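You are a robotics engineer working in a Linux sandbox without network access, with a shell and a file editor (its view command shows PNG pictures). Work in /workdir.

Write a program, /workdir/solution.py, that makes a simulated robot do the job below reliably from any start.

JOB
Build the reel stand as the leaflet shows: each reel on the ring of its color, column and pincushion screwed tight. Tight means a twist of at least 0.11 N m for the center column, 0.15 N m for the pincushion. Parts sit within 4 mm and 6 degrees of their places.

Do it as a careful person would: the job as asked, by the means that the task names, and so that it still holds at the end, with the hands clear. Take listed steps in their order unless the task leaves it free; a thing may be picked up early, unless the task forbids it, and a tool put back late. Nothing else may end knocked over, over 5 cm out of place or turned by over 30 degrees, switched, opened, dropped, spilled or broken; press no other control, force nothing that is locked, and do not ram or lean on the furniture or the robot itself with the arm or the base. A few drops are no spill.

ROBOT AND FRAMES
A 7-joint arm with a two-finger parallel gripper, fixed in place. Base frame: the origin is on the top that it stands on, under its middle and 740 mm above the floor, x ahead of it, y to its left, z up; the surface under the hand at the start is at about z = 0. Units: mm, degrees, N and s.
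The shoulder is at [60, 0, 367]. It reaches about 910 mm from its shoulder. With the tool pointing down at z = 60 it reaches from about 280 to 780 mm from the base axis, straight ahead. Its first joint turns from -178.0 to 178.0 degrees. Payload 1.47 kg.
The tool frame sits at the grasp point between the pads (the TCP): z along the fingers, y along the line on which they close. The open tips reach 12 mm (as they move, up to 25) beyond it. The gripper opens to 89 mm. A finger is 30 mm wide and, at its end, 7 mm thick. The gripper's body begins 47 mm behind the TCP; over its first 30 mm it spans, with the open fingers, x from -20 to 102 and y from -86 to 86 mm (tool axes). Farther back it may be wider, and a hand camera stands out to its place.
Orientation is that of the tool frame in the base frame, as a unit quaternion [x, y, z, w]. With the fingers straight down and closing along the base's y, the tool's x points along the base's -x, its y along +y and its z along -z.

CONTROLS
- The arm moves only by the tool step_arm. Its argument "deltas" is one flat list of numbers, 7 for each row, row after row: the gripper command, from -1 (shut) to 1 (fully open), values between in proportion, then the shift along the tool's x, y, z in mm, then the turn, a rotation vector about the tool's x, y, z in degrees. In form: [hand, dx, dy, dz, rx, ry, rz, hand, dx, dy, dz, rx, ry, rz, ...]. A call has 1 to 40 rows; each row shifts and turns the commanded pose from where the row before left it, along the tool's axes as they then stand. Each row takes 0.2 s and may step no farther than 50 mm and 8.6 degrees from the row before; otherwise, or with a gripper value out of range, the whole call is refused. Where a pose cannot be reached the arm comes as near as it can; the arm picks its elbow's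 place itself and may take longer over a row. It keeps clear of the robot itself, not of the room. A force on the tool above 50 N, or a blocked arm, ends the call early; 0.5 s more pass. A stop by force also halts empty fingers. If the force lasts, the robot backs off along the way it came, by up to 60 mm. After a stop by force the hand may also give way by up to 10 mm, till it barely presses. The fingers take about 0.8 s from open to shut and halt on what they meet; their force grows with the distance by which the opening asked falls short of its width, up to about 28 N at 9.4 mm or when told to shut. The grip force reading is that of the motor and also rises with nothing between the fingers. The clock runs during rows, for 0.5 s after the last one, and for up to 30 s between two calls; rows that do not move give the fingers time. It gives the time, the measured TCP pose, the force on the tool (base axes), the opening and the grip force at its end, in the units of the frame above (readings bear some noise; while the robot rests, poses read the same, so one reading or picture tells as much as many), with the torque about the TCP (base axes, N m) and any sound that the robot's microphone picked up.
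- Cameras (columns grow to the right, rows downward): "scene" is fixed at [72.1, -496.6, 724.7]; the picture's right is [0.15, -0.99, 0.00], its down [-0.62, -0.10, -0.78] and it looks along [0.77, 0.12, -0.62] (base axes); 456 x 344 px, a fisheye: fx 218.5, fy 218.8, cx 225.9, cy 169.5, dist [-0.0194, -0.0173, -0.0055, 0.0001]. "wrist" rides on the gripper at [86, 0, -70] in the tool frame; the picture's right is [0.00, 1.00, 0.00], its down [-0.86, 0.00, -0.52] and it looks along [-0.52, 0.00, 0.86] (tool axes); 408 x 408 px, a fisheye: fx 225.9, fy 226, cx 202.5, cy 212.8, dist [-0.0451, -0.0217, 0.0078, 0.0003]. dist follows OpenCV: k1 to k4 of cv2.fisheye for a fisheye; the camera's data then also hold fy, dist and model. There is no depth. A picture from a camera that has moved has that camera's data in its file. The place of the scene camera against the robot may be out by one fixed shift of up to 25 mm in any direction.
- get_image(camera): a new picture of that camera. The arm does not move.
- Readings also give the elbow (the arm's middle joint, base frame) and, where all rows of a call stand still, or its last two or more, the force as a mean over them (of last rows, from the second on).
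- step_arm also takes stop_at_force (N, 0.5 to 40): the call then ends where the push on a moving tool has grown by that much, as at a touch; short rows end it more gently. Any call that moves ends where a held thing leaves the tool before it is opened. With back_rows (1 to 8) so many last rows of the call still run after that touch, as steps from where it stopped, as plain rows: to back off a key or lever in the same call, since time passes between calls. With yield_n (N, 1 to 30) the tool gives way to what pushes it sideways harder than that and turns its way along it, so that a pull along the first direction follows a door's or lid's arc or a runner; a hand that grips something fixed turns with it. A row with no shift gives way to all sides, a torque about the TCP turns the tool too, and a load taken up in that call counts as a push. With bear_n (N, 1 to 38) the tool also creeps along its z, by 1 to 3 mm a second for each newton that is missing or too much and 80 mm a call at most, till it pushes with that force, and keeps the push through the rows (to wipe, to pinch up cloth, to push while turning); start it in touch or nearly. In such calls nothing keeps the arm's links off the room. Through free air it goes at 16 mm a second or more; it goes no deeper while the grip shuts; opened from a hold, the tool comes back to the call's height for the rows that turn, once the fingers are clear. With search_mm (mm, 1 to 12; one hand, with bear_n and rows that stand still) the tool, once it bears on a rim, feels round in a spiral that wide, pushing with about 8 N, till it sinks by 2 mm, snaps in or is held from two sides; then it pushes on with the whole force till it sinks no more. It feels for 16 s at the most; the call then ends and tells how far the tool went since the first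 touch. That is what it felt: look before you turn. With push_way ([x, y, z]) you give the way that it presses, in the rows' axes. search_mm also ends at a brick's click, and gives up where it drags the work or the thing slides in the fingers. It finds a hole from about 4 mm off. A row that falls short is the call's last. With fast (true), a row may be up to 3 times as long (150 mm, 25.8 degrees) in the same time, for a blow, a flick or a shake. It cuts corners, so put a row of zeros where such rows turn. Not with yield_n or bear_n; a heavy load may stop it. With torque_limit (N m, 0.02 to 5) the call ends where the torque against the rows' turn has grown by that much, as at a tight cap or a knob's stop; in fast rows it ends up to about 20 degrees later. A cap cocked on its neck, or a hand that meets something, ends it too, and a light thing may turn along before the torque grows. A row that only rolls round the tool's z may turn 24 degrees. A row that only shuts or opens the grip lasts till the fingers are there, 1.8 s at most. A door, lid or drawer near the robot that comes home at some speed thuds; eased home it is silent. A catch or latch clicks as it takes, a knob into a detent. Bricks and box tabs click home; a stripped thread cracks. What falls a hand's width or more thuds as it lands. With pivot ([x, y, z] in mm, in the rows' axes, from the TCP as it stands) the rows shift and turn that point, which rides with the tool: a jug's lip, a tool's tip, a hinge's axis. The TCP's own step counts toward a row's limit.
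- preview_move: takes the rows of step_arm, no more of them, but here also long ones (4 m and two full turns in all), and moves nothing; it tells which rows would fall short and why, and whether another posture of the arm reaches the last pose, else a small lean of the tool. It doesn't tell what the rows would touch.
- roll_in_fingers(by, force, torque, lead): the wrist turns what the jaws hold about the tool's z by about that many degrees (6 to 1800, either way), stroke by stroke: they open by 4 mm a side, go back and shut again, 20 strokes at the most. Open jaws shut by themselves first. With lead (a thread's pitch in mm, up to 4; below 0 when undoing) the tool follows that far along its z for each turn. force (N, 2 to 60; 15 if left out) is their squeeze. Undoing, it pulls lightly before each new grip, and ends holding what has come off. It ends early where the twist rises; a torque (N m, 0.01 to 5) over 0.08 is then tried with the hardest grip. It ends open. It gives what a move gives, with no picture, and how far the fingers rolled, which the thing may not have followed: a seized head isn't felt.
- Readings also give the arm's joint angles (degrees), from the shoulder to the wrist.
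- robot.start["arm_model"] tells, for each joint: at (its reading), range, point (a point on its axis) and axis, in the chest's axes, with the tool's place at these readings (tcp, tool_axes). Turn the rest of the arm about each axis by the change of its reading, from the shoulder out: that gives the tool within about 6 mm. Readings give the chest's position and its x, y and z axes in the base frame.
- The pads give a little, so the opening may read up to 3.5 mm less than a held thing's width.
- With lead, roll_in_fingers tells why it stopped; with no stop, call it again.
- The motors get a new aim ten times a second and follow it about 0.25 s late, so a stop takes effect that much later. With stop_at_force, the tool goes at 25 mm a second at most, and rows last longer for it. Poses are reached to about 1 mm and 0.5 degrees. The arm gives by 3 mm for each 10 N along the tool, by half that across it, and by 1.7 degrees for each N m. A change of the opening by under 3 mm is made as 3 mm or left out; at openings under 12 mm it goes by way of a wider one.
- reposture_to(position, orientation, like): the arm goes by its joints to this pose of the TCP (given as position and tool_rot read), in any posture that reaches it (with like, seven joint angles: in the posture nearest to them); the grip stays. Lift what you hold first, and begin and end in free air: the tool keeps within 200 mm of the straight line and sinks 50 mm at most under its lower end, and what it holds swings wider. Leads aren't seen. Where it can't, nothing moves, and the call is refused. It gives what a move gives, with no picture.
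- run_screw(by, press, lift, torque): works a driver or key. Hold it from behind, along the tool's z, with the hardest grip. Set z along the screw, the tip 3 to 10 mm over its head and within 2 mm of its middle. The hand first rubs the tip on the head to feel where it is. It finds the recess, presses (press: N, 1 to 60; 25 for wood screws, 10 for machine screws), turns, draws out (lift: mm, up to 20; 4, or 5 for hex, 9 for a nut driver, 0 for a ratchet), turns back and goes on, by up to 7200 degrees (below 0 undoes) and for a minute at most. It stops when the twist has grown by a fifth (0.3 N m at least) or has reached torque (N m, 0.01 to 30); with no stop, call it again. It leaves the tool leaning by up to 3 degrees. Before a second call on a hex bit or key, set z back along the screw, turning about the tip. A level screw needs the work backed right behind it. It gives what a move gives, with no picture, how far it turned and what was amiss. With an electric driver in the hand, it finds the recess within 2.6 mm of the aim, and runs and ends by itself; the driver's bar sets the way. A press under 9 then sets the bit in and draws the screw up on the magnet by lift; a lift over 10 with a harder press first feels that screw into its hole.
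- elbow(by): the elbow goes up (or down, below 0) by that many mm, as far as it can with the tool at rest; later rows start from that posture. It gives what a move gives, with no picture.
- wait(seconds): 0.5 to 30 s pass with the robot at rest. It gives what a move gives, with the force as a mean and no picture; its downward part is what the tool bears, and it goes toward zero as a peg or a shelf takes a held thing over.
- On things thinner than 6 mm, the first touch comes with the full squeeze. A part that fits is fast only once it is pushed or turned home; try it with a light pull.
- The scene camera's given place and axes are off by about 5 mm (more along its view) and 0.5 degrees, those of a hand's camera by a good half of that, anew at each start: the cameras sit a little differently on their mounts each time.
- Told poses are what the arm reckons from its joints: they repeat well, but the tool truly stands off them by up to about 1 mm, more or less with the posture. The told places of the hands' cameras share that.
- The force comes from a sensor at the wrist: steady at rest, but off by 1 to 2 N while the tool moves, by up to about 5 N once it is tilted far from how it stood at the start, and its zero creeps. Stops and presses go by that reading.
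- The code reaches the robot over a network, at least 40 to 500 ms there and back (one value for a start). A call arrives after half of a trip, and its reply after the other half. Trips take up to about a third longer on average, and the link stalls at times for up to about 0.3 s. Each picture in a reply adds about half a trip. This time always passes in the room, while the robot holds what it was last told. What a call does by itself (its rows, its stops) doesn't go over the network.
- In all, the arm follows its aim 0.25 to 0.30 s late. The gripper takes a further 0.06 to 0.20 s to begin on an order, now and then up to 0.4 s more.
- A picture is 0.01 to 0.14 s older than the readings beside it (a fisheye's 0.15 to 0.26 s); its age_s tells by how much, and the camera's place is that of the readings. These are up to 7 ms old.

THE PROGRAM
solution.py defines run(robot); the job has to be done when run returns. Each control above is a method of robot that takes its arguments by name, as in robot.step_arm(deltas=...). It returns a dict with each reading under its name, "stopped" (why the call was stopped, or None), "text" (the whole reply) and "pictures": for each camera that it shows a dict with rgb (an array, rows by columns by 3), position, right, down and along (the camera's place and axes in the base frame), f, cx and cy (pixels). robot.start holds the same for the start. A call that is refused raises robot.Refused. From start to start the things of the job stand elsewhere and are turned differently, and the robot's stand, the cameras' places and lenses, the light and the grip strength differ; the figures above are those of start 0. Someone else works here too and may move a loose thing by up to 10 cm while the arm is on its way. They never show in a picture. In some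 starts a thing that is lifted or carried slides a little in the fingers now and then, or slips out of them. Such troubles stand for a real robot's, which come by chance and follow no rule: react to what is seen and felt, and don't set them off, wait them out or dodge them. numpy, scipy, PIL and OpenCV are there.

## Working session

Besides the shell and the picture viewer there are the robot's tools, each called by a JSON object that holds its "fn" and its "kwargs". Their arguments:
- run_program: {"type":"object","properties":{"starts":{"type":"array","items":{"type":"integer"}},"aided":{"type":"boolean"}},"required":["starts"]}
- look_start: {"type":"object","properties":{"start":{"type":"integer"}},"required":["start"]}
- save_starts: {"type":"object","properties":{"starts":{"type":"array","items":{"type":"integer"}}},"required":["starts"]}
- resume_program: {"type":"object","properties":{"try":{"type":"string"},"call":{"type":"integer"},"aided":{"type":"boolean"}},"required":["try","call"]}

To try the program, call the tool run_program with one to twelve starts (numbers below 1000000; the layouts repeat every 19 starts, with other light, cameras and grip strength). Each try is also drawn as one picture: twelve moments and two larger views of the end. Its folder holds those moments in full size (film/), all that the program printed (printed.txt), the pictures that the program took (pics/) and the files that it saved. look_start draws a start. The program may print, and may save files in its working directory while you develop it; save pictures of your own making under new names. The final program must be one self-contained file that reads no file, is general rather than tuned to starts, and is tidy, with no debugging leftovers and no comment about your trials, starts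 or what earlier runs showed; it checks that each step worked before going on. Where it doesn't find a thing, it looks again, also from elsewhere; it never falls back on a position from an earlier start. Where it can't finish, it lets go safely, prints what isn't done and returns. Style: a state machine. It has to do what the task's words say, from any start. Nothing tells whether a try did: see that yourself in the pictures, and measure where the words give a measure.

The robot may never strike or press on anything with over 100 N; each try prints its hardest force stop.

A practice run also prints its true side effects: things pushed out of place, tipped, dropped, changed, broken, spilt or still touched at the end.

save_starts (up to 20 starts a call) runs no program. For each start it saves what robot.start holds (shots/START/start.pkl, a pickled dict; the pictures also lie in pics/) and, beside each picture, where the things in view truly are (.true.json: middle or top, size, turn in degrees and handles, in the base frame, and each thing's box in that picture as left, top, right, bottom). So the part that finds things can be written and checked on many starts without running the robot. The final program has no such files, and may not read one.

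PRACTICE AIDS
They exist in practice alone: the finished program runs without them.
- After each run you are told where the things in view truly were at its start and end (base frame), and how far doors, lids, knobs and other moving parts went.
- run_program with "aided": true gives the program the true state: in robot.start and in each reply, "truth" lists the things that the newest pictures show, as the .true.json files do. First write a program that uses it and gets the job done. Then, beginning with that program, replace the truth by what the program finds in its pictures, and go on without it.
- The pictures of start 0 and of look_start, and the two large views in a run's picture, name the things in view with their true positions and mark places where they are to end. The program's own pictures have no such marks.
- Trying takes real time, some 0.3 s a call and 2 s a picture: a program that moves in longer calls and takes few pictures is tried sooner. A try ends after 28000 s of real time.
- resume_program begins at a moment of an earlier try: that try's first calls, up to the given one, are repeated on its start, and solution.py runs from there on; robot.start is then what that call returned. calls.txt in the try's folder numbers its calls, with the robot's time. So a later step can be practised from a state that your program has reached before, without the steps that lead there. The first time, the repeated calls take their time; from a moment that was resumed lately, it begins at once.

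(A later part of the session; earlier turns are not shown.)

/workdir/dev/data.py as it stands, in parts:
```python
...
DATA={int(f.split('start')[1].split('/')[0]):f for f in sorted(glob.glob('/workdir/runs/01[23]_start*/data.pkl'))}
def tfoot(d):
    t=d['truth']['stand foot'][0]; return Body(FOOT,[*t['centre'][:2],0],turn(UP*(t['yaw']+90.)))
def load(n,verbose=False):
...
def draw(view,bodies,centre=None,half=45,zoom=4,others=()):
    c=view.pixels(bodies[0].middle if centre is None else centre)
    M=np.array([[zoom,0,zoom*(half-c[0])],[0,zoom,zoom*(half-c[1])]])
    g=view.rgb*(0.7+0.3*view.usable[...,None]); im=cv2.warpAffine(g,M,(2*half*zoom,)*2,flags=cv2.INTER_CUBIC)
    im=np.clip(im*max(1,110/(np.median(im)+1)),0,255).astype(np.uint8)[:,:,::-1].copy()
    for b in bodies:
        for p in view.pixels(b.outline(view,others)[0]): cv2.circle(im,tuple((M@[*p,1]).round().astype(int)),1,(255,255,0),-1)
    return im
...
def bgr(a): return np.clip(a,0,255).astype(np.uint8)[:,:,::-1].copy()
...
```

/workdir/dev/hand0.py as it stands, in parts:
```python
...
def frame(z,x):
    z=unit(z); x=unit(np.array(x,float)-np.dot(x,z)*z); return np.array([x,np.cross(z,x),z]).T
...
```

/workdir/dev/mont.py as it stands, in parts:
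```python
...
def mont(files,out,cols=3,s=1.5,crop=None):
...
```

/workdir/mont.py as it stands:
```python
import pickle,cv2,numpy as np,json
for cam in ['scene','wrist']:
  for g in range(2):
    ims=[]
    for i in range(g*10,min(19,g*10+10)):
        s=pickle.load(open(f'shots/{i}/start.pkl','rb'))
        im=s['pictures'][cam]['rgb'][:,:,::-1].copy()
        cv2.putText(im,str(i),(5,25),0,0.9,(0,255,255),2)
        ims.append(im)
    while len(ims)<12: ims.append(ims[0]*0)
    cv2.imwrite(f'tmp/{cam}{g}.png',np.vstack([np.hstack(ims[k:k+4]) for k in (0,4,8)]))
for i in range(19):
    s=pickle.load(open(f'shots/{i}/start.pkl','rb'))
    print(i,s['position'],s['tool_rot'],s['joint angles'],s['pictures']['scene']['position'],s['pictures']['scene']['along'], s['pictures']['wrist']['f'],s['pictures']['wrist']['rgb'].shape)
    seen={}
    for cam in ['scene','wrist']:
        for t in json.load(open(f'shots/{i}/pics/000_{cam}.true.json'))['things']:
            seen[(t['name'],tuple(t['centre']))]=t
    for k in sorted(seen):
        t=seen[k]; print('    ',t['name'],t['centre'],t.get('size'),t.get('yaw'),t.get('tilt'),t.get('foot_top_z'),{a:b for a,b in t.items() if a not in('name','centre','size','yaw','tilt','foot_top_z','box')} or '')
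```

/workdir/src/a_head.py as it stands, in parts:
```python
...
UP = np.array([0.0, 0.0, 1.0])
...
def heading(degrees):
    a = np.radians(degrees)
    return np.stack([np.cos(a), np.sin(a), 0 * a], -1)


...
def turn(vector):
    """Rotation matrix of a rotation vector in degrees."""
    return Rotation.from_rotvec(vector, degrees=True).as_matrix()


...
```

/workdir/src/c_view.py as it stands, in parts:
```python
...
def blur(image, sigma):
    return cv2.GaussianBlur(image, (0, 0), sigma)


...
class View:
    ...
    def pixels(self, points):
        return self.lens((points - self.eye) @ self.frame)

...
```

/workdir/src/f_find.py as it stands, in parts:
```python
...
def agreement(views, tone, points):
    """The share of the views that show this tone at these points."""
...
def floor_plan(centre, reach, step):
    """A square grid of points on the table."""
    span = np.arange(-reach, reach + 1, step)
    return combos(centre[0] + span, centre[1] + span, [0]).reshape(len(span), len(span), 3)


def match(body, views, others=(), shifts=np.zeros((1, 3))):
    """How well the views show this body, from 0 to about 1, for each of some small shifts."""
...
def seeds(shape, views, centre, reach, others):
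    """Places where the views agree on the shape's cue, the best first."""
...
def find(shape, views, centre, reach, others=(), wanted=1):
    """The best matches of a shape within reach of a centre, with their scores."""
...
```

```bash
cd /workdir && cat src/e_parts.py src/f_find.py src/g_room.py dev/data.py dev/collect.py tmp/t1.py
```

```text
# ---------------------------------------------------------------- the parts

RINGS = {GREEN: 41 * heading(0), RED: 41 * heading(120), BLUE: 41 * heading(240)}       # in the foot's frame
PEG = 65 * heading(180)
DECK = 26.2                                 # height of the foot's top
LEVELS = (0, 8, DECK)                       # table, board, foot

FOOT = Shape("foot", [(0, 0, 0), (83, 0, 0), (86, 4, 0), (84, 13, 0), (78.5, DECK, 0), (0, DECK, 0)],
             (GREEN, RINGS[GREEN] + DECK * UP, 12), [(0, 48, [0])],
             [(*at[:2], DECK, 22.4, tone) for tone, at in RINGS.items()], fold=1)
COLUMN = Shape("centre column", [(0, 0, BROWN), (12.9, 0, BROWN), (12.9, 13, BROWN), (11.6, 16, BROWN), (12.4, 22, BROWN),
                                 (12, 47, BROWN), (11, 54, BROWN), (12.9, 57.5, BROWN), (12.9, 61.5, BROWN),
                                 (3.3, 61.5, BRASS), (3.3, 90, BRASS), (0, 90, 0)],
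               (BRASS, 76 * UP, 4), [(0, 1, LEVELS), (90, 40, LEVELS), (78, 30, [0]), (101, 30, [0])])
ROD = Shape("rod", [(0, 0, BRASS), (2, 0, BRASS), (3, 2, BRASS), (3, 85, BRASS), (2, 87, BRASS), (0, 87, 0)],
            (BRASS, 44 * UP, 3), [(0, 1, [9]), (90, 60, LEVELS), (83, 60, [0]), (70, 60, [0])])
REELS = {tone: Shape(f"{name} reel", [(0, 0, DARK), (5.1, 0, PALE), (17.2, 0, 0), (17.2, 3.5, 0), (16.4, 3.5, tone),
                                      (16.4, 42.5, 0), (17.2, 42.5, 0), (17.2, 46, PALE), (5.1, 46, DARK), (0, 46, 0)],
                     (tone, 23 * UP, 9), [(0, 1, LEVELS), (90, 24, LEVELS), (15, 8, [0]), (35, 12, [0]), (55, 16, [0]), (76, 20, [0])])
         for tone, name in ((GREEN, "green"), (RED, "red"), (BLUE, "blue"))}
THIMBLE = Shape("thimble", [(0, 0, 0), (9.6, 0, 0), (8.8, 3, 0), (7.7, 18, WHITE), (5.5, 21, WHITE), (0, 22, 0)],
                (WHITE, 20 * UP, 4), [(0, 1, LEVELS), (96, 16, LEVELS), (22, 8, [0])])
PLATE = Shape("top plate", [(0, 0, BROWN), (52.3, 0, BROWN), (52.3, 6, BROWN), (16.7, 6, BROWN), (16.7, 18, BROWN),
                            (4.4, 18, DARK), (0, 18, 0)],
              (DARK, 18 * UP, 3), [(0, 16, (17, 8, 0)), (12, 12, (0, 8)), (25, 16, (0, 8))],
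              [(*at[:2], 6, 4.4, 0) for at in RINGS.values()], fold=3)
CUSHION = Shape("pincushion", [(0, 0, BROWN), (25.3, 0, BROWN), (25.8, 13, RED), (28, 22, RED), (26, 31, RED),
                               (19, 39, RED), (5.8, 44, GREEN), (0, 45, 0)],
                (RED, 26 * UP, 14), [(0, 1, LEVELS)] + [(tilt, 18, (0, 8)) for tilt in (20, 40, 65, 90, 120)])


# ---------------------------------------------------------------- finding things

def agreement(views, tone, points):
    """The share of the views that show this tone at these points."""
    total, seen = 0, 0.5
    for view in views:
        pixels = view.pixels(points)
        total, seen = total + sample(view.tones[tone], pixels), seen + sample(view.usable, pixels)
    return total / seen


def floor_plan(centre, reach, step):
    """A square grid of points on the table."""
    span = np.arange(-reach, reach + 1, step)
    return combos(centre[0] + span, centre[1] + span, [0]).reshape(len(span), len(span), 3)


def match(body, views, others=(), shifts=np.zeros((1, 3))):
    """How well the views show this body, from 0 to about 1, for each of some small shifts."""
    edge, count, tones = np.zeros(len(shifts)), 12, {}
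    for view in views:
        moves = (shifts @ view.pixel_rates(body.middle))[:, None]
        pixels, normals = view.trace(*body.outline(view, others))
        doubled = np.stack([normals[:, 0] ** 2 - normals[:, 1] ** 2, 2 * normals.prod(1)], 1)
        edge, count = edge + (sample(view.soft_grain, pixels + moves) * doubled).sum((1, 2)), count + len(pixels)
        points, expected = body.surface(view, others)
        for tone in set(expected):
            tones.setdefault(tone, []).append(sample(view.tones[tone], view.pixels(points[expected == tone]) + moves))
    shares = {tone: np.hstack(found).mean(1) for tone, found in tones.items()}
    colour = (shares.get(body.shape.cue[0], 0) + np.mean(list(shares.values()) or [0], 0)) / 2
    return 0.75 * edge / count + 0.45 * colour


def best_views(views, point, count):
    return sorted((v for v in views if v.shows(point)), key=lambda v: length(v.eye - point))[:count]


def seeds(shape, views, centre, reach, others):
    """Places where the views agree on the shape's cue, the best first."""
    tone, spot, size = shape.cue
    step = 3 if size < 6 else 6
    plan = floor_plan(centre, reach, step)
    levels = {round((level + spot[2] * np.cos(np.radians(tilt)) + 0.8 * shape.radius * np.sin(np.radians(tilt))) / 8) * 8
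              for tilt, _, supports in shape.rests for level in supports}
    found = []
    for level in levels:
        share = agreement(views, tone, plan + level * UP)
        peaks = blur(share, size / step * 0.7) - blur(share, size / step * 3)
        for i, j in np.argwhere((peaks == cv2.dilate(peaks, np.ones((5, 5)))) & (peaks > 0.05)):
            found.append((peaks[i, j], plan[i, j] + level * UP))
    places = []
    for _, place in sorted(found, key=lambda f: -f[0])[:300]:
        if all(length((place - p)[:2]) > 10 for p in places) and all(body.gap(place) > 2 for body in others):
            places.append(place)
    return places


def settle(body, views, others=()):
    """Fits a body that is roughly placed."""
    if body.shape.fold and body.shape is not FOOT:
        spins = [body.moved(0, spin * body.axis) for spin in np.arange(0, 360 / body.shape.fold, 6)]
        body = max(spins, key=lambda b: match(b, views, others)[0])
    level = body.tilt < 1
    for _ in range(2):
        body = fit(body, views, [4, 4, 0.05, 0.02, 0.02, 4] if body.shape is FOOT else [4, 4, 2] + [0.3 if level else 4] * 2 + [4], others)
    return body


def search(shape, seed, views, others):
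    """The pose of a shape that best explains the views, with its cue near the seed."""
    span = np.arange(-12, 12.1, 3 if shape.radius > 5 else 2)
    tried = []
    for tilt, count, supports in shape.rests:
        shifts = combos(span, span, supports)
        for yaw in np.arange(count) * 360 / count / (shape.fold if shape.fold and not tilt else 1):
            frame = turn(yaw * UP) @ turn([0, tilt, 0])
            body = Body(shape, seed - frame @ shape.cue[1], frame)
            body = body.moved(-body.lowest * UP)
            scores = match(body, views, shifts=shifts)
            tried.append((scores.max() + 0.03 * (not tilt), body.moved(shifts[scores.argmax()])))
    fitted = []
    for _, body in sorted(tried, key=lambda t: -t[0])[:3]:
        if body.tilt > 60:
            slides = np.outer(np.linspace(-0.5, 0.5, 31) * shape.height, body.axis * [1, 1, 0])
            body = body.moved(slides[match(body, views, others, slides).argmax()])
        body = settle(body, views, others)
        fitted.append((match(body, views, others)[0] + 0.02 * (body.tilt < 3) - (body.lowest < -5), body))
    return max(fitted, key=lambda f: f[0])


def find(shape, views, centre, reach, others=(), wanted=1):
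    """The best matches of a shape within reach of a centre, with their scores."""
    found = []
    for seed in seeds(shape, views, centre, reach, others)[:4 + 3 * wanted]:
        if all(body.gap(seed) > 4 for score, body in found if score > SURE):
            score, body = search(shape, seed, best_views(views, seed, 4), others)
            if all(other.gap(body.middle) > 0 for other in others):
                found.append((score, body))
        if sum(score > SURE for score, _ in found) >= wanted:
            break
    found.sort(key=lambda f: -f[0])
    return [f for k, f in enumerate(found) if all(f[1].gap(better.middle) > 3 for _, better in found[:k])]


def find_leaflet(views, centre):
    """The middle of the leaflet's front edge and the direction in which it leans, or None."""
    plan = floor_plan(centre, 640, 4)
    paper = agreement(views, WHITE, plan) * (PLINTH.gap(plan) > 110)
    sign, middle, best = (paper - agreement(views, TABLE, plan)).astype(np.float32), len(plan) // 2, (0.0, None)
    for yaw in np.arange(0, 360, 1.5):
        warp = cv2.getRotationMatrix2D((middle, middle), -yaw, 1)
        turned = cv2.warpAffine(sign, warp, sign.shape)
        sheet, end = cv2.blur(turned, (105, 10)), cv2.blur(turned, (12, 10))
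        score = np.minimum(np.roll(sheet, -5, 0), np.roll(-sheet, 5, 0) + 0.3) + 0.3 * np.roll(-sheet, 5, 0)
        score -= 0.1 * (np.roll(end, (-5, 58), (0, 1)) + np.roll(end, (-5, -58), (0, 1)))
        i, j = np.unravel_index(score.argmax(), score.shape)
        if score[i, j] > best[0]:
            best = (score[i, j], (plan[middle, middle] + turn(yaw * UP) @ [4 * (i - middle) - 2, 4 * (j - middle), 0], yaw))
    return best


SURE = 0.72
# ---------------------------------------------------------------- obstacles

class Box:
    def __init__(self, middle, half, frame=np.eye(3)):
        self.middle, self.half, self.frame = np.array(middle, float), np.array(half, float), frame

    def gap(self, points):
        over = abs((points - self.middle) @ self.frame) - self.half
        return length(np.maximum(over, 0)) + np.minimum(over.max(-1), 0)


PLINTH = Box([-1, 41, 50], [140, 174, 51])
import sys,glob,pickle,time,os
sys.path.insert(0,'/workdir/dev')
from mont import mont
import numpy as np
np.set_printoptions(precision=2,suppress=True,linewidth=200)
exec(''.join(open(f).read() for f in sorted(glob.glob('/workdir/src/[a-g]_*.py'))))
DATA={int(f.split('start')[1].split('/')[0]):f for f in sorted(glob.glob('/workdir/runs/01[23]_start*/data.pkl'))}
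def tfoot(d):
    t=d['truth']['stand foot'][0]; return Body(FOOT,[*t['centre'][:2],0],turn(UP*(t['yaw']+90.)))
def load(n,verbose=False):
    d=pickle.load(open(DATA[n],'rb')); f=f'/workdir/tmp/mount{n}.npy'
    if verbose or not os.path.exists(f):
        vs=[View(s['pic'],s['w'],np.zeros(6)) for s in d['shots'] if s['tag'] in('foot','high')]
        m,foot,e=calibrate(tfoot(d),vs,np.zeros(6)); np.save(f,m); print(n,m,foot.place-tfoot(d).place,round(e,2))
    m=np.load(f); d['mount']=m
    d['views']=[View(s['pic'],s['w'],m) for s in d['shots']]
    for v,s in zip(d['views'],d['shots']): v.tag=s['tag']
    return d
def draw(view,bodies,centre=None,half=45,zoom=4,others=()):
    c=view.pixels(bodies[0].middle if centre is None else centre)
    M=np.array([[zoom,0,zoom*(half-c[0])],[0,zoom,zoom*(half-c[1])]])
    g=view.rgb*(0.7+0.3*view.usable[...,None]); im=cv2.warpAffine(g,M,(2*half*zoom,)*2,flags=cv2.INTER_CUBIC)
    im=np.clip(im*max(1,110/(np.median(im)+1)),0,255).astype(np.uint8)[:,:,::-1].copy()
    for b in bodies:
        for p in view.pixels(b.outline(view,others)[0]): cv2.circle(im,tuple((M@[*p,1]).round().astype(int)),1,(255,255,0),-1)
    return im
def ortho(view,o,ex,ey,w,h,res,img=None):
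    X,Y=np.meshgrid(np.arange(-w,w,res),np.arange(-h,h,res))
    return sample(view.rgb if img is None else img,view.pixels(np.array(o)+X[...,None]*np.array(ex)+Y[...,None]*np.array(ey)))
def bgr(a): return np.clip(a,0,255).astype(np.uint8)[:,:,::-1].copy()
NAMES={'cotton reel':None,'brass rod':ROD,'center column':COLUMN,'top plate':PLATE,'pincushion':CUSHION,'thimble':THIMBLE}
def quality(b,vs):
    r=[]
    for v in vs:
        P,T=b.outline(v); uv,n=v.trace(P,T); g=sample(v.grain,uv); r+=list(g[:,0]*(n[:,0]**2-n[:,1]**2)+g[:,1]*2*n[:,0]*n[:,1])
    return np.mean(r) if r else 0
def truths(n,d):
    f=f'/workdir/tmp/truth{n}.pkl'
    shapes={s.name:s for s in [ROD,COLUMN,PLATE,CUSHION,THIMBLE,*REELS.values()]}
    if os.path.exists(f): return [(Body(shapes[a],b,c),[d['views'][i] for i in ix]) for a,b,c,ix in pickle.load(open(f,'rb'))]
    out=[]
    for name,shape in NAMES.items():
        for t in d['truth'][name]:
            c=np.array(t['centre']); ix=[i for i,v in enumerate(d['views']) if v.tag==name and length(v.pixels(c)-[202,202])<(60 if name=='brass rod' else 15)+(100 if name=='brass rod' else 0)]
            vs=[d['views'][i] for i in ix]
            if not vs: continue
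            if name=='cotton reel':
                px=np.vstack([sample(v.rgb,v.pixels(c+combos([-8,0,8],[-8,0,8],[-12,0]))) for v in vs]); px=px/px.sum(1,keepdims=True)
                shape=REELS[[RED,GREEN,BLUE][np.argmax(np.percentile(px,85,0)-[.47,.36,.3])]]
            tilt=float(t['tilt']); cands=[]
            for yaw in ([0] if tilt==0 else [t['yaw']-90.] if name=='center column' else np.arange(0,360,15.)):
                F=tipped(heading(yaw)*np.sin(np.radians(tilt))+UP*np.cos(np.radians(tilt)))
                if name=='top plate': F=turn(UP*(t['yaw']+90.))
                cands.append(Body(shape,c-F[:,2]*shape.height/2,F))
            b=max(cands,key=lambda b:quality(b,vs)); b=fit(b,vs,[1,1,1,3,3,3] if tilt else [1,1,.5,.1,.1,1]); out.append((b.shape.name,b.place,b.frame,ix))
            if length(b.middle-c)>1.5: print(n,name,b.middle-c,round(quality(b,vs),2))
    pickle.dump(out,open(f,'wb')); return truths(n,d)
import pickle
def run(robot):
    arm=Arm(robot); truth={}; shots=[]
    def note(o):
        for t in o.get('truth') or []:
            if t['name'] in('cotton reel','brass rod'):
                L=truth.setdefault(t['name'],[])
                if all(length(np.array(t['centre'])-u['centre'])>15 for u in L): L.append(t)
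            else: truth[t['name']]=[t]
    def snap(tag):
        arm.rest(); o=robot.get_image(camera='wrist'); note(o)
        shots.append(dict(tag=tag,pic=o['pictures']['wrist'],p=arm.place,R=arm.frame,w=arm.width,q=arm.joints))
    note(robot.start)
    shots.append(dict(tag='start',pic=robot.start['pictures']['wrist'],p=arm.place,R=arm.frame,w=arm.width,q=arm.joints))
    hand=np.vstack([block_points(b,20) for b in hand_blocks(OPEN)])
    def clear(P):
        d=length(np.maximum(abs(P-[-1,41,50])-[139,173,50],0))
        d=np.minimum(d,length(P[...,:2]-[60,0])-65)
        if 'stand leaflet' in truth:
            t=truth['stand leaflet'][0]; n=heading(t['yaw']+90.); c=np.array(t['centre'])
            if n@(c-foot)<0: n=-n
            q=P-c; s=q@n+96-0.3*P[...,2]
            d=np.minimum(d,np.max([-s,abs(q@np.cross(UP,n))-210,P[...,2]-265],0))
        return d
    seen=[]
    def look(tag,target,dist,floor,others):
        g=combos(np.arange(0,360,15),[-10,0,15,30,45]); R=tool_frame(g[:,0],g[:,1]); way=R@SIGHT
        p=target-dist*way-R@CAMERA; P=p[:,None]+hand@R.swapaxes(1,2)
        lift=np.maximum(0,floor-P[...,2].min(1)); back=-way*(lift/-way[:,2])[:,None]; p=p+back; P=P+back[:,None]
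        q,ok=arm.chain.inverse(p,R); ok&=clear(P).min(1)>25
        cost=abs(q-arm.joints).max(1)/90+abs(g[:,1]-3)/20+(abs(q[:,6])/150)**4+abs(q[:,4])/60+lift/50
        for w in others: cost=cost+4*np.maximum(0,1-angle(way,w)/42)
        if not ok.any(): print('no view',tag); return
        i=np.argmin(np.where(ok,cost,1e9))
        if p[i,2]>arm.place[2]+30: arm.move(arm.place+UP*(p[i,2]-arm.place[2])*.6)
        try: arm.travel(p[i],R[i],q[i])
        except Trouble as e: print('TROUBLE',tag,e,q[i].round(),arm.joints.round())
        if abs(q[i]-arm.joints).max()>70: print(tag,'joints',q[i].round(),arm.joints.round())
        others.append(way[i]); snap(tag)
    arm.move(arm.place+UP*max(0,310-arm.place[2]))
    q0=arm.joints
    if abs(arm.joints[2])>20: arm.raise_elbow(); print('elbow',q0.round(),arm.joints.round())
    if 'stand foot' not in truth:
        v=View(shots[0]['pic'],OPEN,np.zeros(6)); foot=np.array([350.,-150,20]); look('find',foot,400,HIGH,[])
    foot=np.array(truth['stand foot'][0]['centre'],float); yaw=truth['stand foot'][0]['yaw']; u=heading(yaw+180.); v=heading(yaw+90.)
    others=[]
    look('high',foot+v*40,400,HIGH,others); look('high',foot+v*40-u*150,400,HIGH,others);  look('high',foot+v*40+u*150,400,HIGH,others)
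    others=[]
    for d in (170,170,170,260): look('foot',foot,d,CRUISE,others)
    for s in (-230,230):
        others=[]
        for k in range(3): look('survey',foot+u*s,320,CRUISE,others)
    for name in ('cotton reel','brass rod','center column','top plate','pincushion','thimble'):
        for t in list(truth.get(name,[]))[:1 if name=='brass rod' else 3]:
            others=[]
            for k in range(3): look(name,np.array(t['centre'],float),170,CRUISE,others)
    pickle.dump(dict(shots=shots,truth=truth),open('data.pkl','wb'))
    print('done',len(shots))
import sys; sys.path.insert(0,'dev')
from data import *
for n in [int(a) for a in sys.argv[1:]] or DATA:
    d=load(n); foot=tfoot(d); t0=time.time(); T=[b for b,_ in truths(n,d)]
    r=find(FOOT,d['views'][:1],[300,0],660); line=f'{n} foot1 '+' '.join(f'{s:.2f}/{length(b.place-foot.place):.0f}' for s,b in r[:2])
    hv=[v for v in d['views'] if v.tag in('high',)]; vs=[v for v in d['views'] if v.tag in('high','survey','foot')]
    t=d['truth']['stand leaflet'][0]; bb=heading(t['yaw']+90.); c=np.array([*t['centre'][:2],0.])-102*bb
    for V in (hv,vs):
        s,(p,yaw)=find_leaflet(V,foot.place); line+=f' | leaf {s:.2f} {(p-c)@bb:.0f} {(p-c)@np.cross(UP,bb):.0f} {(yaw-t["yaw"]-90+180)%360-180:.1f}'
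    known=[foot]; line+=f' t{time.time()-t0:.0f}\n   '
    for sh in (CUSHION,PLATE,*REELS.values(),ROD,COLUMN,THIMBLE):
        t0=time.time(); w=3 if sh is ROD else 1; r=find(sh,vs,foot.place,500,known,w)
        line+=f' {sh.name[:5]}'
        for s,b in r[:w+1]:
            tb=min([x for x in T if x.shape is sh] or [foot],key=lambda x:length(x.middle-b.middle)); a=angle(b.axis,tb.axis)
            if 'reel' in sh.name or sh is ROD: a=min(a,180-a)
            line+=f' {s:.2f}/{length(b.middle-tb.middle):.0f}/{a:.0f}'
        line+=f' t{time.time()-t0:.0f};'; known+=[b for s,b in r[:w]]
    print(line,flush=True)
```

View /workdir/start0/pics/000_scene.png

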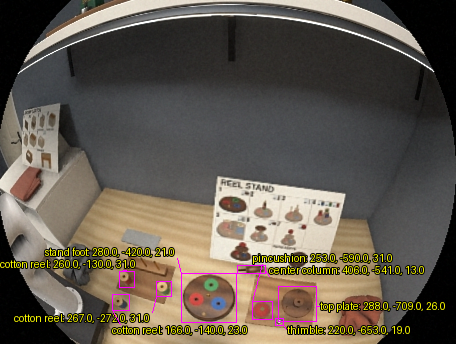

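```bash
cd /workdir && cat tmp/o1.txt tmp/o2.txt; cat dev/mont.py; head -c 2600 tmp/all.txt; ls runs
```

```text
40 foot1 1.07/0 | leaf 0.85 279 510 -4.0 | leaf 0.94 8 0 -1.0 t1
    pincu 0.78/5/0 0.43/196/18 t1; top p 0.41/42/0 0.39/41/0 t6; green 0.81/2/1 0.46/162/40 t2; red r 0.81/1/0 0.49/320/30 t2; blue  0.80/2/3 0.49/402/54 t1; rod 0.57/2/0 0.45/1/0 0.43/1/0 0.35/409/85 t14; centr 0.71/1/173 0.24/73/168 t6; thimb 0.64/2/20 0.63/690/93 t2;
50 foot1 1.09/1 0.35/157 | leaf 0.82 -754 538 176.0 | leaf 1.00 9 0 -1.0 t1
    pincu 0.89/1/0 t1; top p 0.51/42/0 0.46/42/0 t8; green 0.76/0/0 t1; red r 0.91/1/0 0.49/218/53 t3; blue  0.88/0/0 0.45/257/39 t1; rod 0.60/0/0 0.56/1/0 0.54/0/0 0.41/227/86 t12; centr 0.84/0/0 t1; thimb 0.70/3/0 0.59/269/93 t2;
39 foot1 1.10/1 0.51/467 | leaf 0.84 52 -314 20.5 | leaf 0.99 9 -1 -0.5 t1
    pincu 0.89/2/0 t1; top p 0.54/43/0 0.51/43/0 t7; green 0.81/0/1 0.48/314/42 t2; red r 0.86/0/0 0.49/306/51 t3; blue  0.89/1/2 0.52/388/62 t2; rod 0.62/0/0 0.61/0/0 0.54/0/0 0.43/442/89 t13; centr 0.82/1/0 t1; thimb 0.68/1/0 0.57/703/104 t2;
41 foot1 1.08/1 | leaf 0.86 9 1 -1.0 | leaf 1.06 9 -2 0.5 t1
    pincu 0.88/2/0 t1; top p 0.52/42/0 0.49/536/35 t6; green 0.89/1/1 0.52/188/48 t1; red r 0.90/1/0 0.51/215/36 t3; blue  0.79/1/1 0.50/361/43 t3; rod 0.57/1/0 0.54/0/0 0.49/0/0 0.39/31/82 t14; centr 0.77/1/0 t1; thimb 0.59/374/0 0.57/239/23 t2;
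42 foot1 1.11/1 | leaf 0.95 83 -359 25.5 | leaf 1.00 9 1 0.0 t1
    pincu 0.89/2/0 t1; top p 0.85/0/0 0.47/42/0 t7; green 0.90/1/1 0.48/139/43 t2; red r 0.85/1/0 0.48/252/50 t3; blue  0.79/1/3 t1; rod 0.52/0/0 0.49/0/0 0.46/1/0 0.40/372/82 t14; centr 0.78/1/176 t1; thimb 0.72/3/0 t1;
43 foot1 1.10/1 | leaf 0.90 -500 -299 -135.0 | leaf 0.94 -503 -296 -135.0 t1
    pincu 0.91/1/0 t1; top p 0.83/1/0 0.46/43/0 t6; green 0.78/2/2 t1; red r 0.88/0/2 0.50/191/33 t2; blue  0.80/0/1 0.52/399/50 t1; rod 0.48/1/0 0.48/1/0 0.48/1/0 0.35/471/88 t15; centr 0.66/2/175 0.24/527/151 t6; thimb 0.73/2/0 t1;
45 foot1 0.92/563 | leaf 0.84 113 -107 28.5 | leaf 0.98 58 249 -7.5 t1
    pincu 0.91/1/0 t1; top p 0.54/43/0 0.50/42/0 t7; green 0.88/0/1 0.47/121/80 t2; red r 0.92/0/1 0.47/208/49 t2; blue  0.85/1/1 0.51/377/39 t1; rod 0.63/0/0 0.60/1/0 0.56/1/0 0.40/506/74 t13; centr 0.77/333/82 t1; thimb 0.69/2/0 0.60/705/102 t2;
47 foot1 0.23/659 0.21/442 | leaf 0.83 6 -4 0.5 | leaf 0.99 10 -4 0.5 t1
    pincu 0.91/1/0 t1; top p 0.48/43/0 0.47/42/0 t7; green 0.80/1/2 t1; red r 0.90/1/0 0.50/219/44 t2; blue  0.83/0/1 0.52/354/35 t2; rod 0.67/1/0 0.63/0/0 0.59/1/0 0.33/22/0 t13; centr 0.79/0/0 t1; thimb 0.70/3/0 0.57/301/0 t2;
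49 foot1 1.09/1 0.40/313 | leaf 0.85 231 540 2.0 | leaf 0.94 8 14 -1.0 t1
    pincu 0.89/3/0 0.43/215/124 t1; top p 0.47/43/0 0.46/41/0 t7; green 0.79/1/3 t1; red r 0.89/1/2 0.51/182/49 t1; blue  0.82/1/0 0.53/281/22 t2; rod 0.56/0/0 0.55/0/0 0.55/0/0 0.45/448/86 t13; centr 0.79/1/1 t1; thimb 0.65/698/28 0.59/690/0 t2;
51 foot1 1.04/2 0.50/90 | leaf 0.90 78 -338 28.5 | leaf 0.92 324 867 -6.0 t1
    pincu 0.91/1/0 t1; top p 0.42/463/0 0.42/42/0 t6; green 0.83/1/1 t1; red r 0.86/1/0 0.47/251/51 t2; blue  0.78/0/2 0.56/384/46 t2; rod 0.82/1/0 0.65/0/0 0.60/1/0 0.36/365/66 t13; centr 0.82/0/0 t1; thimb 0.70/1/0 0.60/537/20 t2;
52 foot1 1.06/1 | leaf 0.96 113 -345 37.0 | leaf 1.09 111 -344 35.5 t1
    pincu 0.74/4/5 t1; top p 0.64/878/24 0.44/42/0 t5; green 0.93/0/1 0.54/162/41 t2; red r 0.86/1/0 0.56/205/36 t2; blue  0.84/1/3 t1; rod 0.51/1/0 0.46/0/0 0.45/0/0 0.44/456/83 t13; centr 0.72/1/178 0.37/23/175 t6; thimb 0.68/3/0 0.61/323/0 t2;
53 foot1 1.08/1 | leaf 0.83 366 712 -22.0 | leaf 1.01 7 -3 -1.0 t1
    pincu 0.84/2/0 0.47/209/24 t1; top p 0.48/43/0 0.43/41/0 t6; green 0.78/1/2 t1; red r 0.82/1/0 0.48/346/53 t2; blue  0.83/1/2 0.56/256/22 t2; rod 0.48/465/89 0.46/0/0 0.44/1/0 0.41/1/0 t12; centr 0.68/2/151 0.28/347/72 t5; thimb 0.67/3/0 0.58/277/0 t2;
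55 foot1 1.11/1 0.32/326 | leaf 0.78 273 542 -3.0 | leaf 0.99 10 0 0.0 t1
    pincu 0.88/3/0 t1; top p 0.84/1/0 0.52/43/0 t6; green 0.77/2/2 0.40/337/54 t1; red r 0.89/1/0 t2; blue  0.83/1/0 0.44/322/35 t1; rod 0.64/1/0 0.54/1/0 0.53/1/0 0.41/417/79 t14; centr 0.74/1/1 t1; thimb 0.66/3/0 0.57/692/95 t2;
57 foot1 1.10/1 | leaf 0.86 179 -325 59.0 | leaf 0.96 10 -3 -1.0 t1
    pincu 0.90/2/0 0.50/214/42 t1; top p 0.54/43/0 0.44/526/27 t8; green 0.92/0/1 t1; red r 0.89/1/1 0.43/260/38 t2; blue  0.84/0/1 t1; rod 0.60/1/0 0.57/1/0 0.51/1/0 0.42/317/81 t13; centr 0.81/1/178 t1; thimb 0.67/1/0 0.59/522/18 t2;
import sys,cv2,numpy as np
def mont(files,out,cols=3,s=1.5,crop=None):
    ims=[]
    for f in files:
        im=cv2.imread(f) if isinstance(f,str) else f
        if crop: im=im[crop[1]:crop[3],crop[0]:crop[2]]
        im=cv2.resize(im,None,fx=s,fy=s,interpolation=cv2.INTER_CUBIC)
        if isinstance(f,str): cv2.putText(im,f.split('/')[-1][:-4],(3,16),0,0.55,(0,255,255),1)
        ims.append(im)
    H=max(i.shape[0] for i in ims);W=max(i.shape[1] for i in ims)
    ims=[cv2.copyMakeBorder(i,0,H-i.shape[0],0,W-i.shape[1],0) for i in ims]
    while len(ims)%cols: ims.append(ims[0]*0)
    cv2.imwrite(out,np.vstack([np.hstack(ims[k:k+cols]) for k in range(0,len(ims),cols)]))
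if __name__=='__main__':
    cols=int(sys.argv[1]);s=float(sys.argv[2]);crop=eval(sys.argv[3])
    mont(sys.argv[4:],'tmp/a.png',cols,s,crop)
0 [-35.3, -473.2, 311.0] [-0.003, 1.0, 0.001, -0.001] [-99.9, 3.4, -1.5, 115.6, -0.1, 61.0, 78.3] [  72.1 -496.6  724.7] [ 0.7715  0.1203 -0.6248] 225.9 (408, 408, 3)
     brass rod [332.0, -134.0, 52.0] [6.0, 6.0, 87.0] 91.0 0 [8.0, 95.0] 
     center column [406.0, -541.0, 13.0] [27.0, 26.0, 90.0] 12.0 90 [-6.0, 32.0] 
     cotton reel [166.0, -140.0, 23.0] [35.0, 33.0, 46.0] 74.0 0 [0.0, 46.0] 
     cotton reel [260.0, -130.0, 31.0] [35.0, 33.0, 46.0] 16.0 0 [8.0, 54.0] 
     cotton reel [267.0, -272.0, 31.0] [35.0, 33.0, 46.0] -14.0 0 [8.0, 54.0] 
     pincushion [253.0, -590.0, 31.0] [56.0, 56.0, 45.0] 85.0 0 [8.0, 53.0] 
     stand foot [280.0, -420.0, 21.0] [172.0, 172.0, 41.0] -90.0 0 [0.0, 41.0] 
     thimble [220.0, -653.0, 19.0] [20.0, 19.0, 22.0] 85.0 0 [8.0, 31.0] 
     top plate [288.0, -709.0, 26.0] [108.0, 106.0, 18.0] -95.0 0 [17.0, 35.0] 
1 [461.1, -39.2, 266.5] [0.0, 1.0, 0.0, 0.0] [79.3, -43.4, -75.2, 133.1, -45.6, 68.3, -150.1] [ 45.1 486.7 717.7] [-0.1731 -0.4639 -0.8688] 225.9 (408, 408, 3)
     brass rod [629.0, 162.0, 52.0] [6.0, 6.0, 87.0] 45.0 0 [8.0, 95.0] 
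     brass rod [665.0, 198.0, 52.0] [6.0, 6.0, 87.0] 45.0 0 [8.0, 95.0] 
     brass rod [700.0, 233.0, 52.0] [6.0, 6.0, 87.0] 45.0 0 [8.0, 95.0] 
     center column [363.0, -216.0, 13.0] [27.0, 26.0, 90.0] 138.0 90 [0.0, 26.0] 
     cotton reel [641.0, 364.0, 23.0] [35.0, 33.0, 46.0] 175.0 0 [0.0, 46.0] 
     cotton reel [708.0, 319.0, 27.0] [35.0, 33.0, 46.0] 179.0 14 [-2.0, 55.0] 
     cotton reel [755.0, 211.0, 23.0] [35.0, 33.0, 46.0] -109.0 0 [0.0, 46.0] 
     pincushion [311.0, -4.0, 31.0] [56.0, 56.0, 45.0] 54.0 0 [8.0, 53.0] 
     reel board [636.0, 226.0, 16.0] [190.0, 150.0, 32.0] -135.0 0 [0.0, 32.0] 
     stand foot [467.0, 71.0, 21.0] [172.0, 172.0, 41.0] -135.0 0 [0.0, 41.0] 
     stand leaflet [466.0, -309.0, 133.0] [420.0, 193.0, 265.0] -136.0 0 [0.0, 265.0] 
     thimble [251.0, -41.0, 19.0] [20.0, 19.0, 22.0] 54.0 0 [8.0, 31.0] 
     top parts board [307.0, -87.0, 9.0] [220.0, 180.0, 17.0] -126.0 0 [0.0, 17.0] 
     top plate [280.0, -124.0, 26.0] [108.0, 106.0, 18.0] -126.0 0 [17.0, 35.0] 
2 [533.5, 29.9, 252.1] [0.001, 1.0, 0.0, 0.001] [-72.4, 41.9, 87.6, 119.6, -46.5, 66.9, -143.1] [  51.  -471.9  577.5] [ 0.0367  0.9838 -0.1757] 225.9 (408, 408, 3)
     brass rod [453.0, 57.0, 52.0] [6.0, 6.0, 87.0] 45.0 0 [8.0, 95.0] 
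     brass rod [488.0, 92.0, 52.0] [6.0, 6.0, 87.0] 45.0 0 [8.0, 95.0] 
     brass rod [523.0, 127.0, 52.0] [6.0, 6.0, 87.0] 45.0 0 [8.0, 95.0] 
     center column [241.0, -294.0, 13.0] [27.0, 26.0, 90.0] 126.0 90 [0.0, 27.0] 
     cotto002_start1
003_start16
005_start35
006_start35
007_start35
008_start35
009_start35
010_start35
011_start35
012_start40
012_start50
013_start39
013_start41
013_start42
013_start43
013_start45
013_start47
013_start49
013_start51
013_start52
013_start53
013_start55
013_start57
```

```bash
cd /workdir && cat > tmp/v1.py <<'E'
import sys; sys.path.insert(0,'dev')
from data import *
ims=[]
for n in (43,52,45):
    d=load(n)
    vs=[v for v in d['views'] if v.tag in('start','high')]
    ims+=[bgr(v.rgb) for v in vs]
mont(ims,'tmp/a.png',4,1.0)
E
export OMP_NUM_THREADS=1; python3 tmp/v1.py
```

```text
(no output)
```

View /workdir/tmp/a.png

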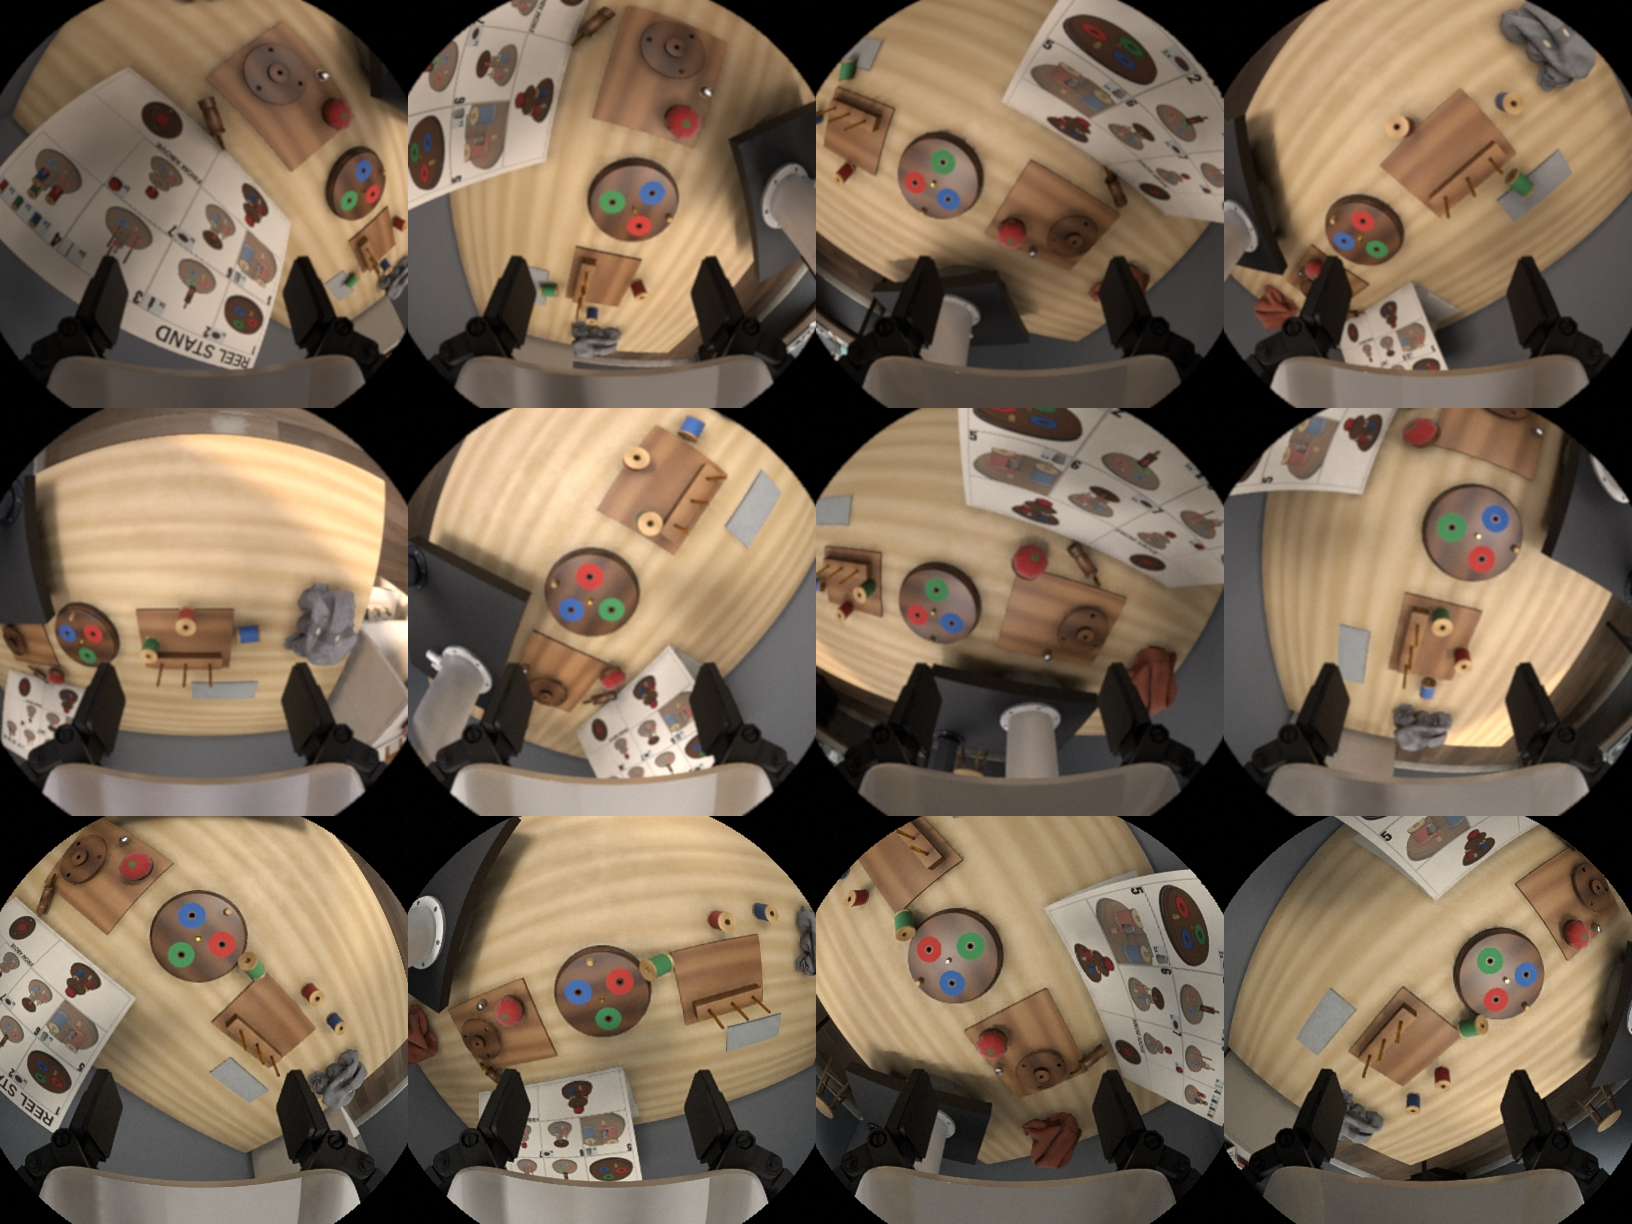

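```bash
cd /workdir && cat > tmp/t2.py <<'E'
import sys; sys.path.insert(0,'dev')
from data import *
def find_leaflet(views, centre):
    plan = floor_plan(centre, 760, 8)
    heights = np.arange(0, 241, 40)
    white = np.dstack([agreement(views, WHITE, plan + h * UP) for h in heights])
    table = np.dstack([agreement(views, TABLE, plan + h * UP) for h in heights])
    paper, middle, best = (white - 2*table).astype(np.float32), len(plan) // 2, (-9, None)
    for yaw in np.arange(0, 360, 1.5):
        turned = cv2.warpAffine(paper, cv2.getRotationMatrix2D((middle, middle), -yaw, 1), paper.shape[:2])
        strip, end = cv2.blur(turned, (51, 1)), cv2.blur(turned, (5, 1))
        inside = np.mean([np.roll(strip[..., k], -3 * k, 0) for k in range(1, 7)]+[np.roll(strip[...,0],-2,0)]*2, 0)
        before = np.roll(strip[..., 0], 1, 0)+np.roll(strip[..., 0], 3, 0)
        sides = [np.mean([np.roll(end[..., k], (-3 * k, s), (0, 1)) for k in range(0, 4)], 0) for s in (-29, 29)]
        score = inside - 0.1*before - 0.12*(sides[0]+sides[1]) - 2*np.maximum(0.3-inside,0)
        i, j = np.unravel_index(score.argmax(), score.shape)
        if score[i, j] > best[0]:
            best = (score[i, j], (plan[middle, middle] + turn(yaw * UP) @ [8 * (i - middle), 8 * (j - middle), 0], yaw),inside[i,j],before[i,j],sides[0][i,j],sides[1][i,j])
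    return best
for n in [int(a) for a in sys.argv[1:]] or DATA:
    d=load(n); foot=tfoot(d); t0=time.time(); line=f'{n}'
    hv=[v for v in d['views'] if v.tag in('high','start')]; vs=[v for v in d['views'] if v.tag in('high','survey','foot')]
    t=d['truth']['stand leaflet'][0]; bb=heading(t['yaw']+90.); c=np.array([*t['centre'][:2],0.])-95*bb
    for V in (hv,vs):
        s,(p,yaw),*r=find_leaflet(V,foot.place); line+=f' | {s:.2f} {(p-c)@bb:.0f} {(p-c)@np.cross(UP,bb):.0f} {(yaw-t["yaw"]-90+180)%360-180:.1f} {np.array(r)}'
    print(line,((c-foot.place)@foot.frame).round(),(t['yaw']-d['truth']['stand foot'][0]['yaw']),round(time.time()-t0,1))
E
export OMP_NUM_THREADS=1 OPENBLAS_NUM_THREADS=1; python3 tmp/t2.py; python3 - <<'E'
import sys; sys.path.insert(0,'/workdir/dev')
from data import *
d=load(45); print(d['truth']['stand foot'], d['truth']['center column'])
r=find(FOOT,d['views'][:1],[300,0],660); print([(s,b.place) for s,b in r])
E
```

```text
40 | 1.02 -8 12 -1.0 [ 0.45 -2.68 -1.61 -0.89] | 1.12 -8 4 -1.0 [ 0.51 -3.26 -1.21 -1.15] [ 174. -251.    0.] 4.0 1.3
50 | 1.03 -8 9 -1.0 [ 0.43 -3.23 -1.28 -1.01] | 1.16 -8 9 -1.0 [ 0.5  -3.65 -1.27 -1.15] [ 174. -264.    0.] -356.0 1.2
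39 | 1.14 -4 7 -0.5 [ 0.51 -3.31 -1.49 -0.92] | 1.19 -4 7 -0.5 [ 0.53 -3.49 -1.52 -1.11] [ 173. -268.    0.] -1.0 1.2
41 | 1.15 -8 5 -1.0 [ 0.5  -3.39 -1.42 -1.25] | 1.31 -4 -6 0.5 [ 0.6  -3.79 -1.11 -1.67] [ 183. -169.    0.] -5.0 1.2
42 | 1.18 -4 -3 0.0 [ 0.53 -3.14 -1.43 -1.35] | 1.28 -4 -3 0.0 [ 0.59 -3.34 -1.3  -1.64] [ 164. -205.    0.] -360.0 1.4
43 | 1.20 -6 0 0.0 [ 0.56 -3.06 -1.43 -1.39] | 1.15 -6 0 0.0 [ 0.51 -3.26 -1.33 -1.3 ] [ 174. -248.    0.] 0.0 1.4
45 | 1.18 45 254 -7.5 [ 0.55 -3.2  -1.59 -0.96] | 1.22 48 257 -9.0 [ 0.56 -3.38 -1.2  -1.43] [ 169. -470.    0.] 9.0 1.3
47 | 1.13 -7 -0 0.5 [ 0.54 -3.44 -1.25 -0.83] | 1.17 -6 3 -1.0 [ 0.56 -3.68 -1.1  -0.91] [ 184. -269.    0.] -2.0 1.4
49 | 1.11 -6 15 0.5 [ 0.49 -3.32 -1.48 -0.85] | 1.12 -6 15 0.5 [ 0.5  -3.49 -1.27 -0.96] [ 167. -268.    0.] -2.0 1.4
51 | 1.04 -6 6 0.0 [ 0.46 -3.12 -1.25 -1.01] | 1.16 -5 11 -1.5 [ 0.51 -3.52 -1.4  -1.06] [ 148. -263.    0.] 3.0 1.3
52 | 1.08 -6 1 -0.5 [ 0.45 -2.7  -1.53 -1.39] | 1.12 -6 9 -0.5 [ 0.49 -2.99 -1.35 -1.33] [ 180. -231.    0.] -4.0 1.3
53 | 1.14 -10 10 -1.0 [ 0.47 -3.38 -1.58 -1.13] | 1.22 -10 10 -1.0 [ 0.53 -3.71 -1.33 -1.32] [ 165. -250.    0.] 7.0 1.3
55 | 1.04 -6 12 -1.5 [ 0.44 -3.08 -1.5  -0.92] | 1.20 -7 8 0.0 [ 0.55 -3.63 -1.4  -1.02] [ 173. -272.    0.] 3.0 1.3
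57 | 1.20 -7 1 0.5 [ 0.55 -3.04 -1.35 -1.53] | 1.26 -3 5 -1.0 [ 0.59 -3.27 -1.39 -1.47] [ 146. -181.    0.] -2.0 1.3
[{'name': 'stand foot', 'centre': [396.0, 0.0, 21.0], 'size': [172.0, 172.0, 41.0], 'yaw': -135.0, 'tilt': 0, 'foot_top_z': [0.0, 41.0]}] [{'name': 'center column', 'centre': [241.0, -295.0, 22.0], 'size': [27.0, 26.0, 90.0], 'yaw': -127.0, 'tilt': 84, 'foot_top_z': [2.0, 42.0]}]
[(np.float64(0.9198213236987413), array([ 728.46, -454.35,   -0.  ]))]
```

```bash
cd /workdir && export OMP_NUM_THREADS=1 OPENBLAS_NUM_THREADS=1; python3 - <<'E'
import sys; sys.path.insert(0,'/workdir/dev')
from data import *
d=load(45); v=d['views'][0]
r=find(FOOT,d['views'][:1],[300,0],660); print(v.eye,v.bend,v.pixels(r[0][1].top),v.pixels(tfoot(d).top),match(tfoot(d),[v]))
print(np.array(seeds(FOOT,[v],[300,0],660,()))[:5])
cv2.imwrite('tmp/a.png',draw(v,[r[0][1],tfoot(d)],centre=v.eye+100*v.frame[:,2],half=204,zoom=2))
for n in DATA:
    p=pickle.load(open(DATA[n],'rb'))['shots'][0]['pic']; th=np.array([1,1.1,1.2,1.3,1.4]); print(n,round(p['f']),th*np.polyval([*p['dist'][::-1],1],th**2))
E
```

```text
[344.02   5.32 402.34] [np.float64(0.0003), np.float64(0.0078), np.float64(-0.0217), np.float64(-0.0451), 1.0] [ 45.33 258.56] [198.52 121.84] [1.06]
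[[ 750. -492.   24.]
 [ 432.  -30.   24.]
 [ 456.  102.   24.]
 [ 582. -576.   24.]
 [ 252. -114.   24.]]
40 226 [0.94 1.02 1.1  1.17 1.25]
50 226 [0.94 1.02 1.1  1.17 1.25]
39 226 [0.94 1.02 1.1  1.17 1.25]
41 226 [0.94 1.02 1.1  1.17 1.25]
42 226 [0.94 1.02 1.1  1.17 1.25]
43 226 [0.94 1.02 1.1  1.17 1.25]
45 226 [0.94 1.02 1.1  1.17 1.25]
47 226 [0.94 1.02 1.1  1.17 1.25]
49 226 [0.94 1.02 1.1  1.17 1.25]
51 226 [0.94 1.02 1.1  1.17 1.25]
52 226 [0.94 1.02 1.1  1.17 1.25]
53 226 [0.94 1.02 1.1  1.17 1.25]
55 226 [0.94 1.02 1.1  1.17 1.25]
57 226 [0.94 1.02 1.1  1.17 1.25]
```

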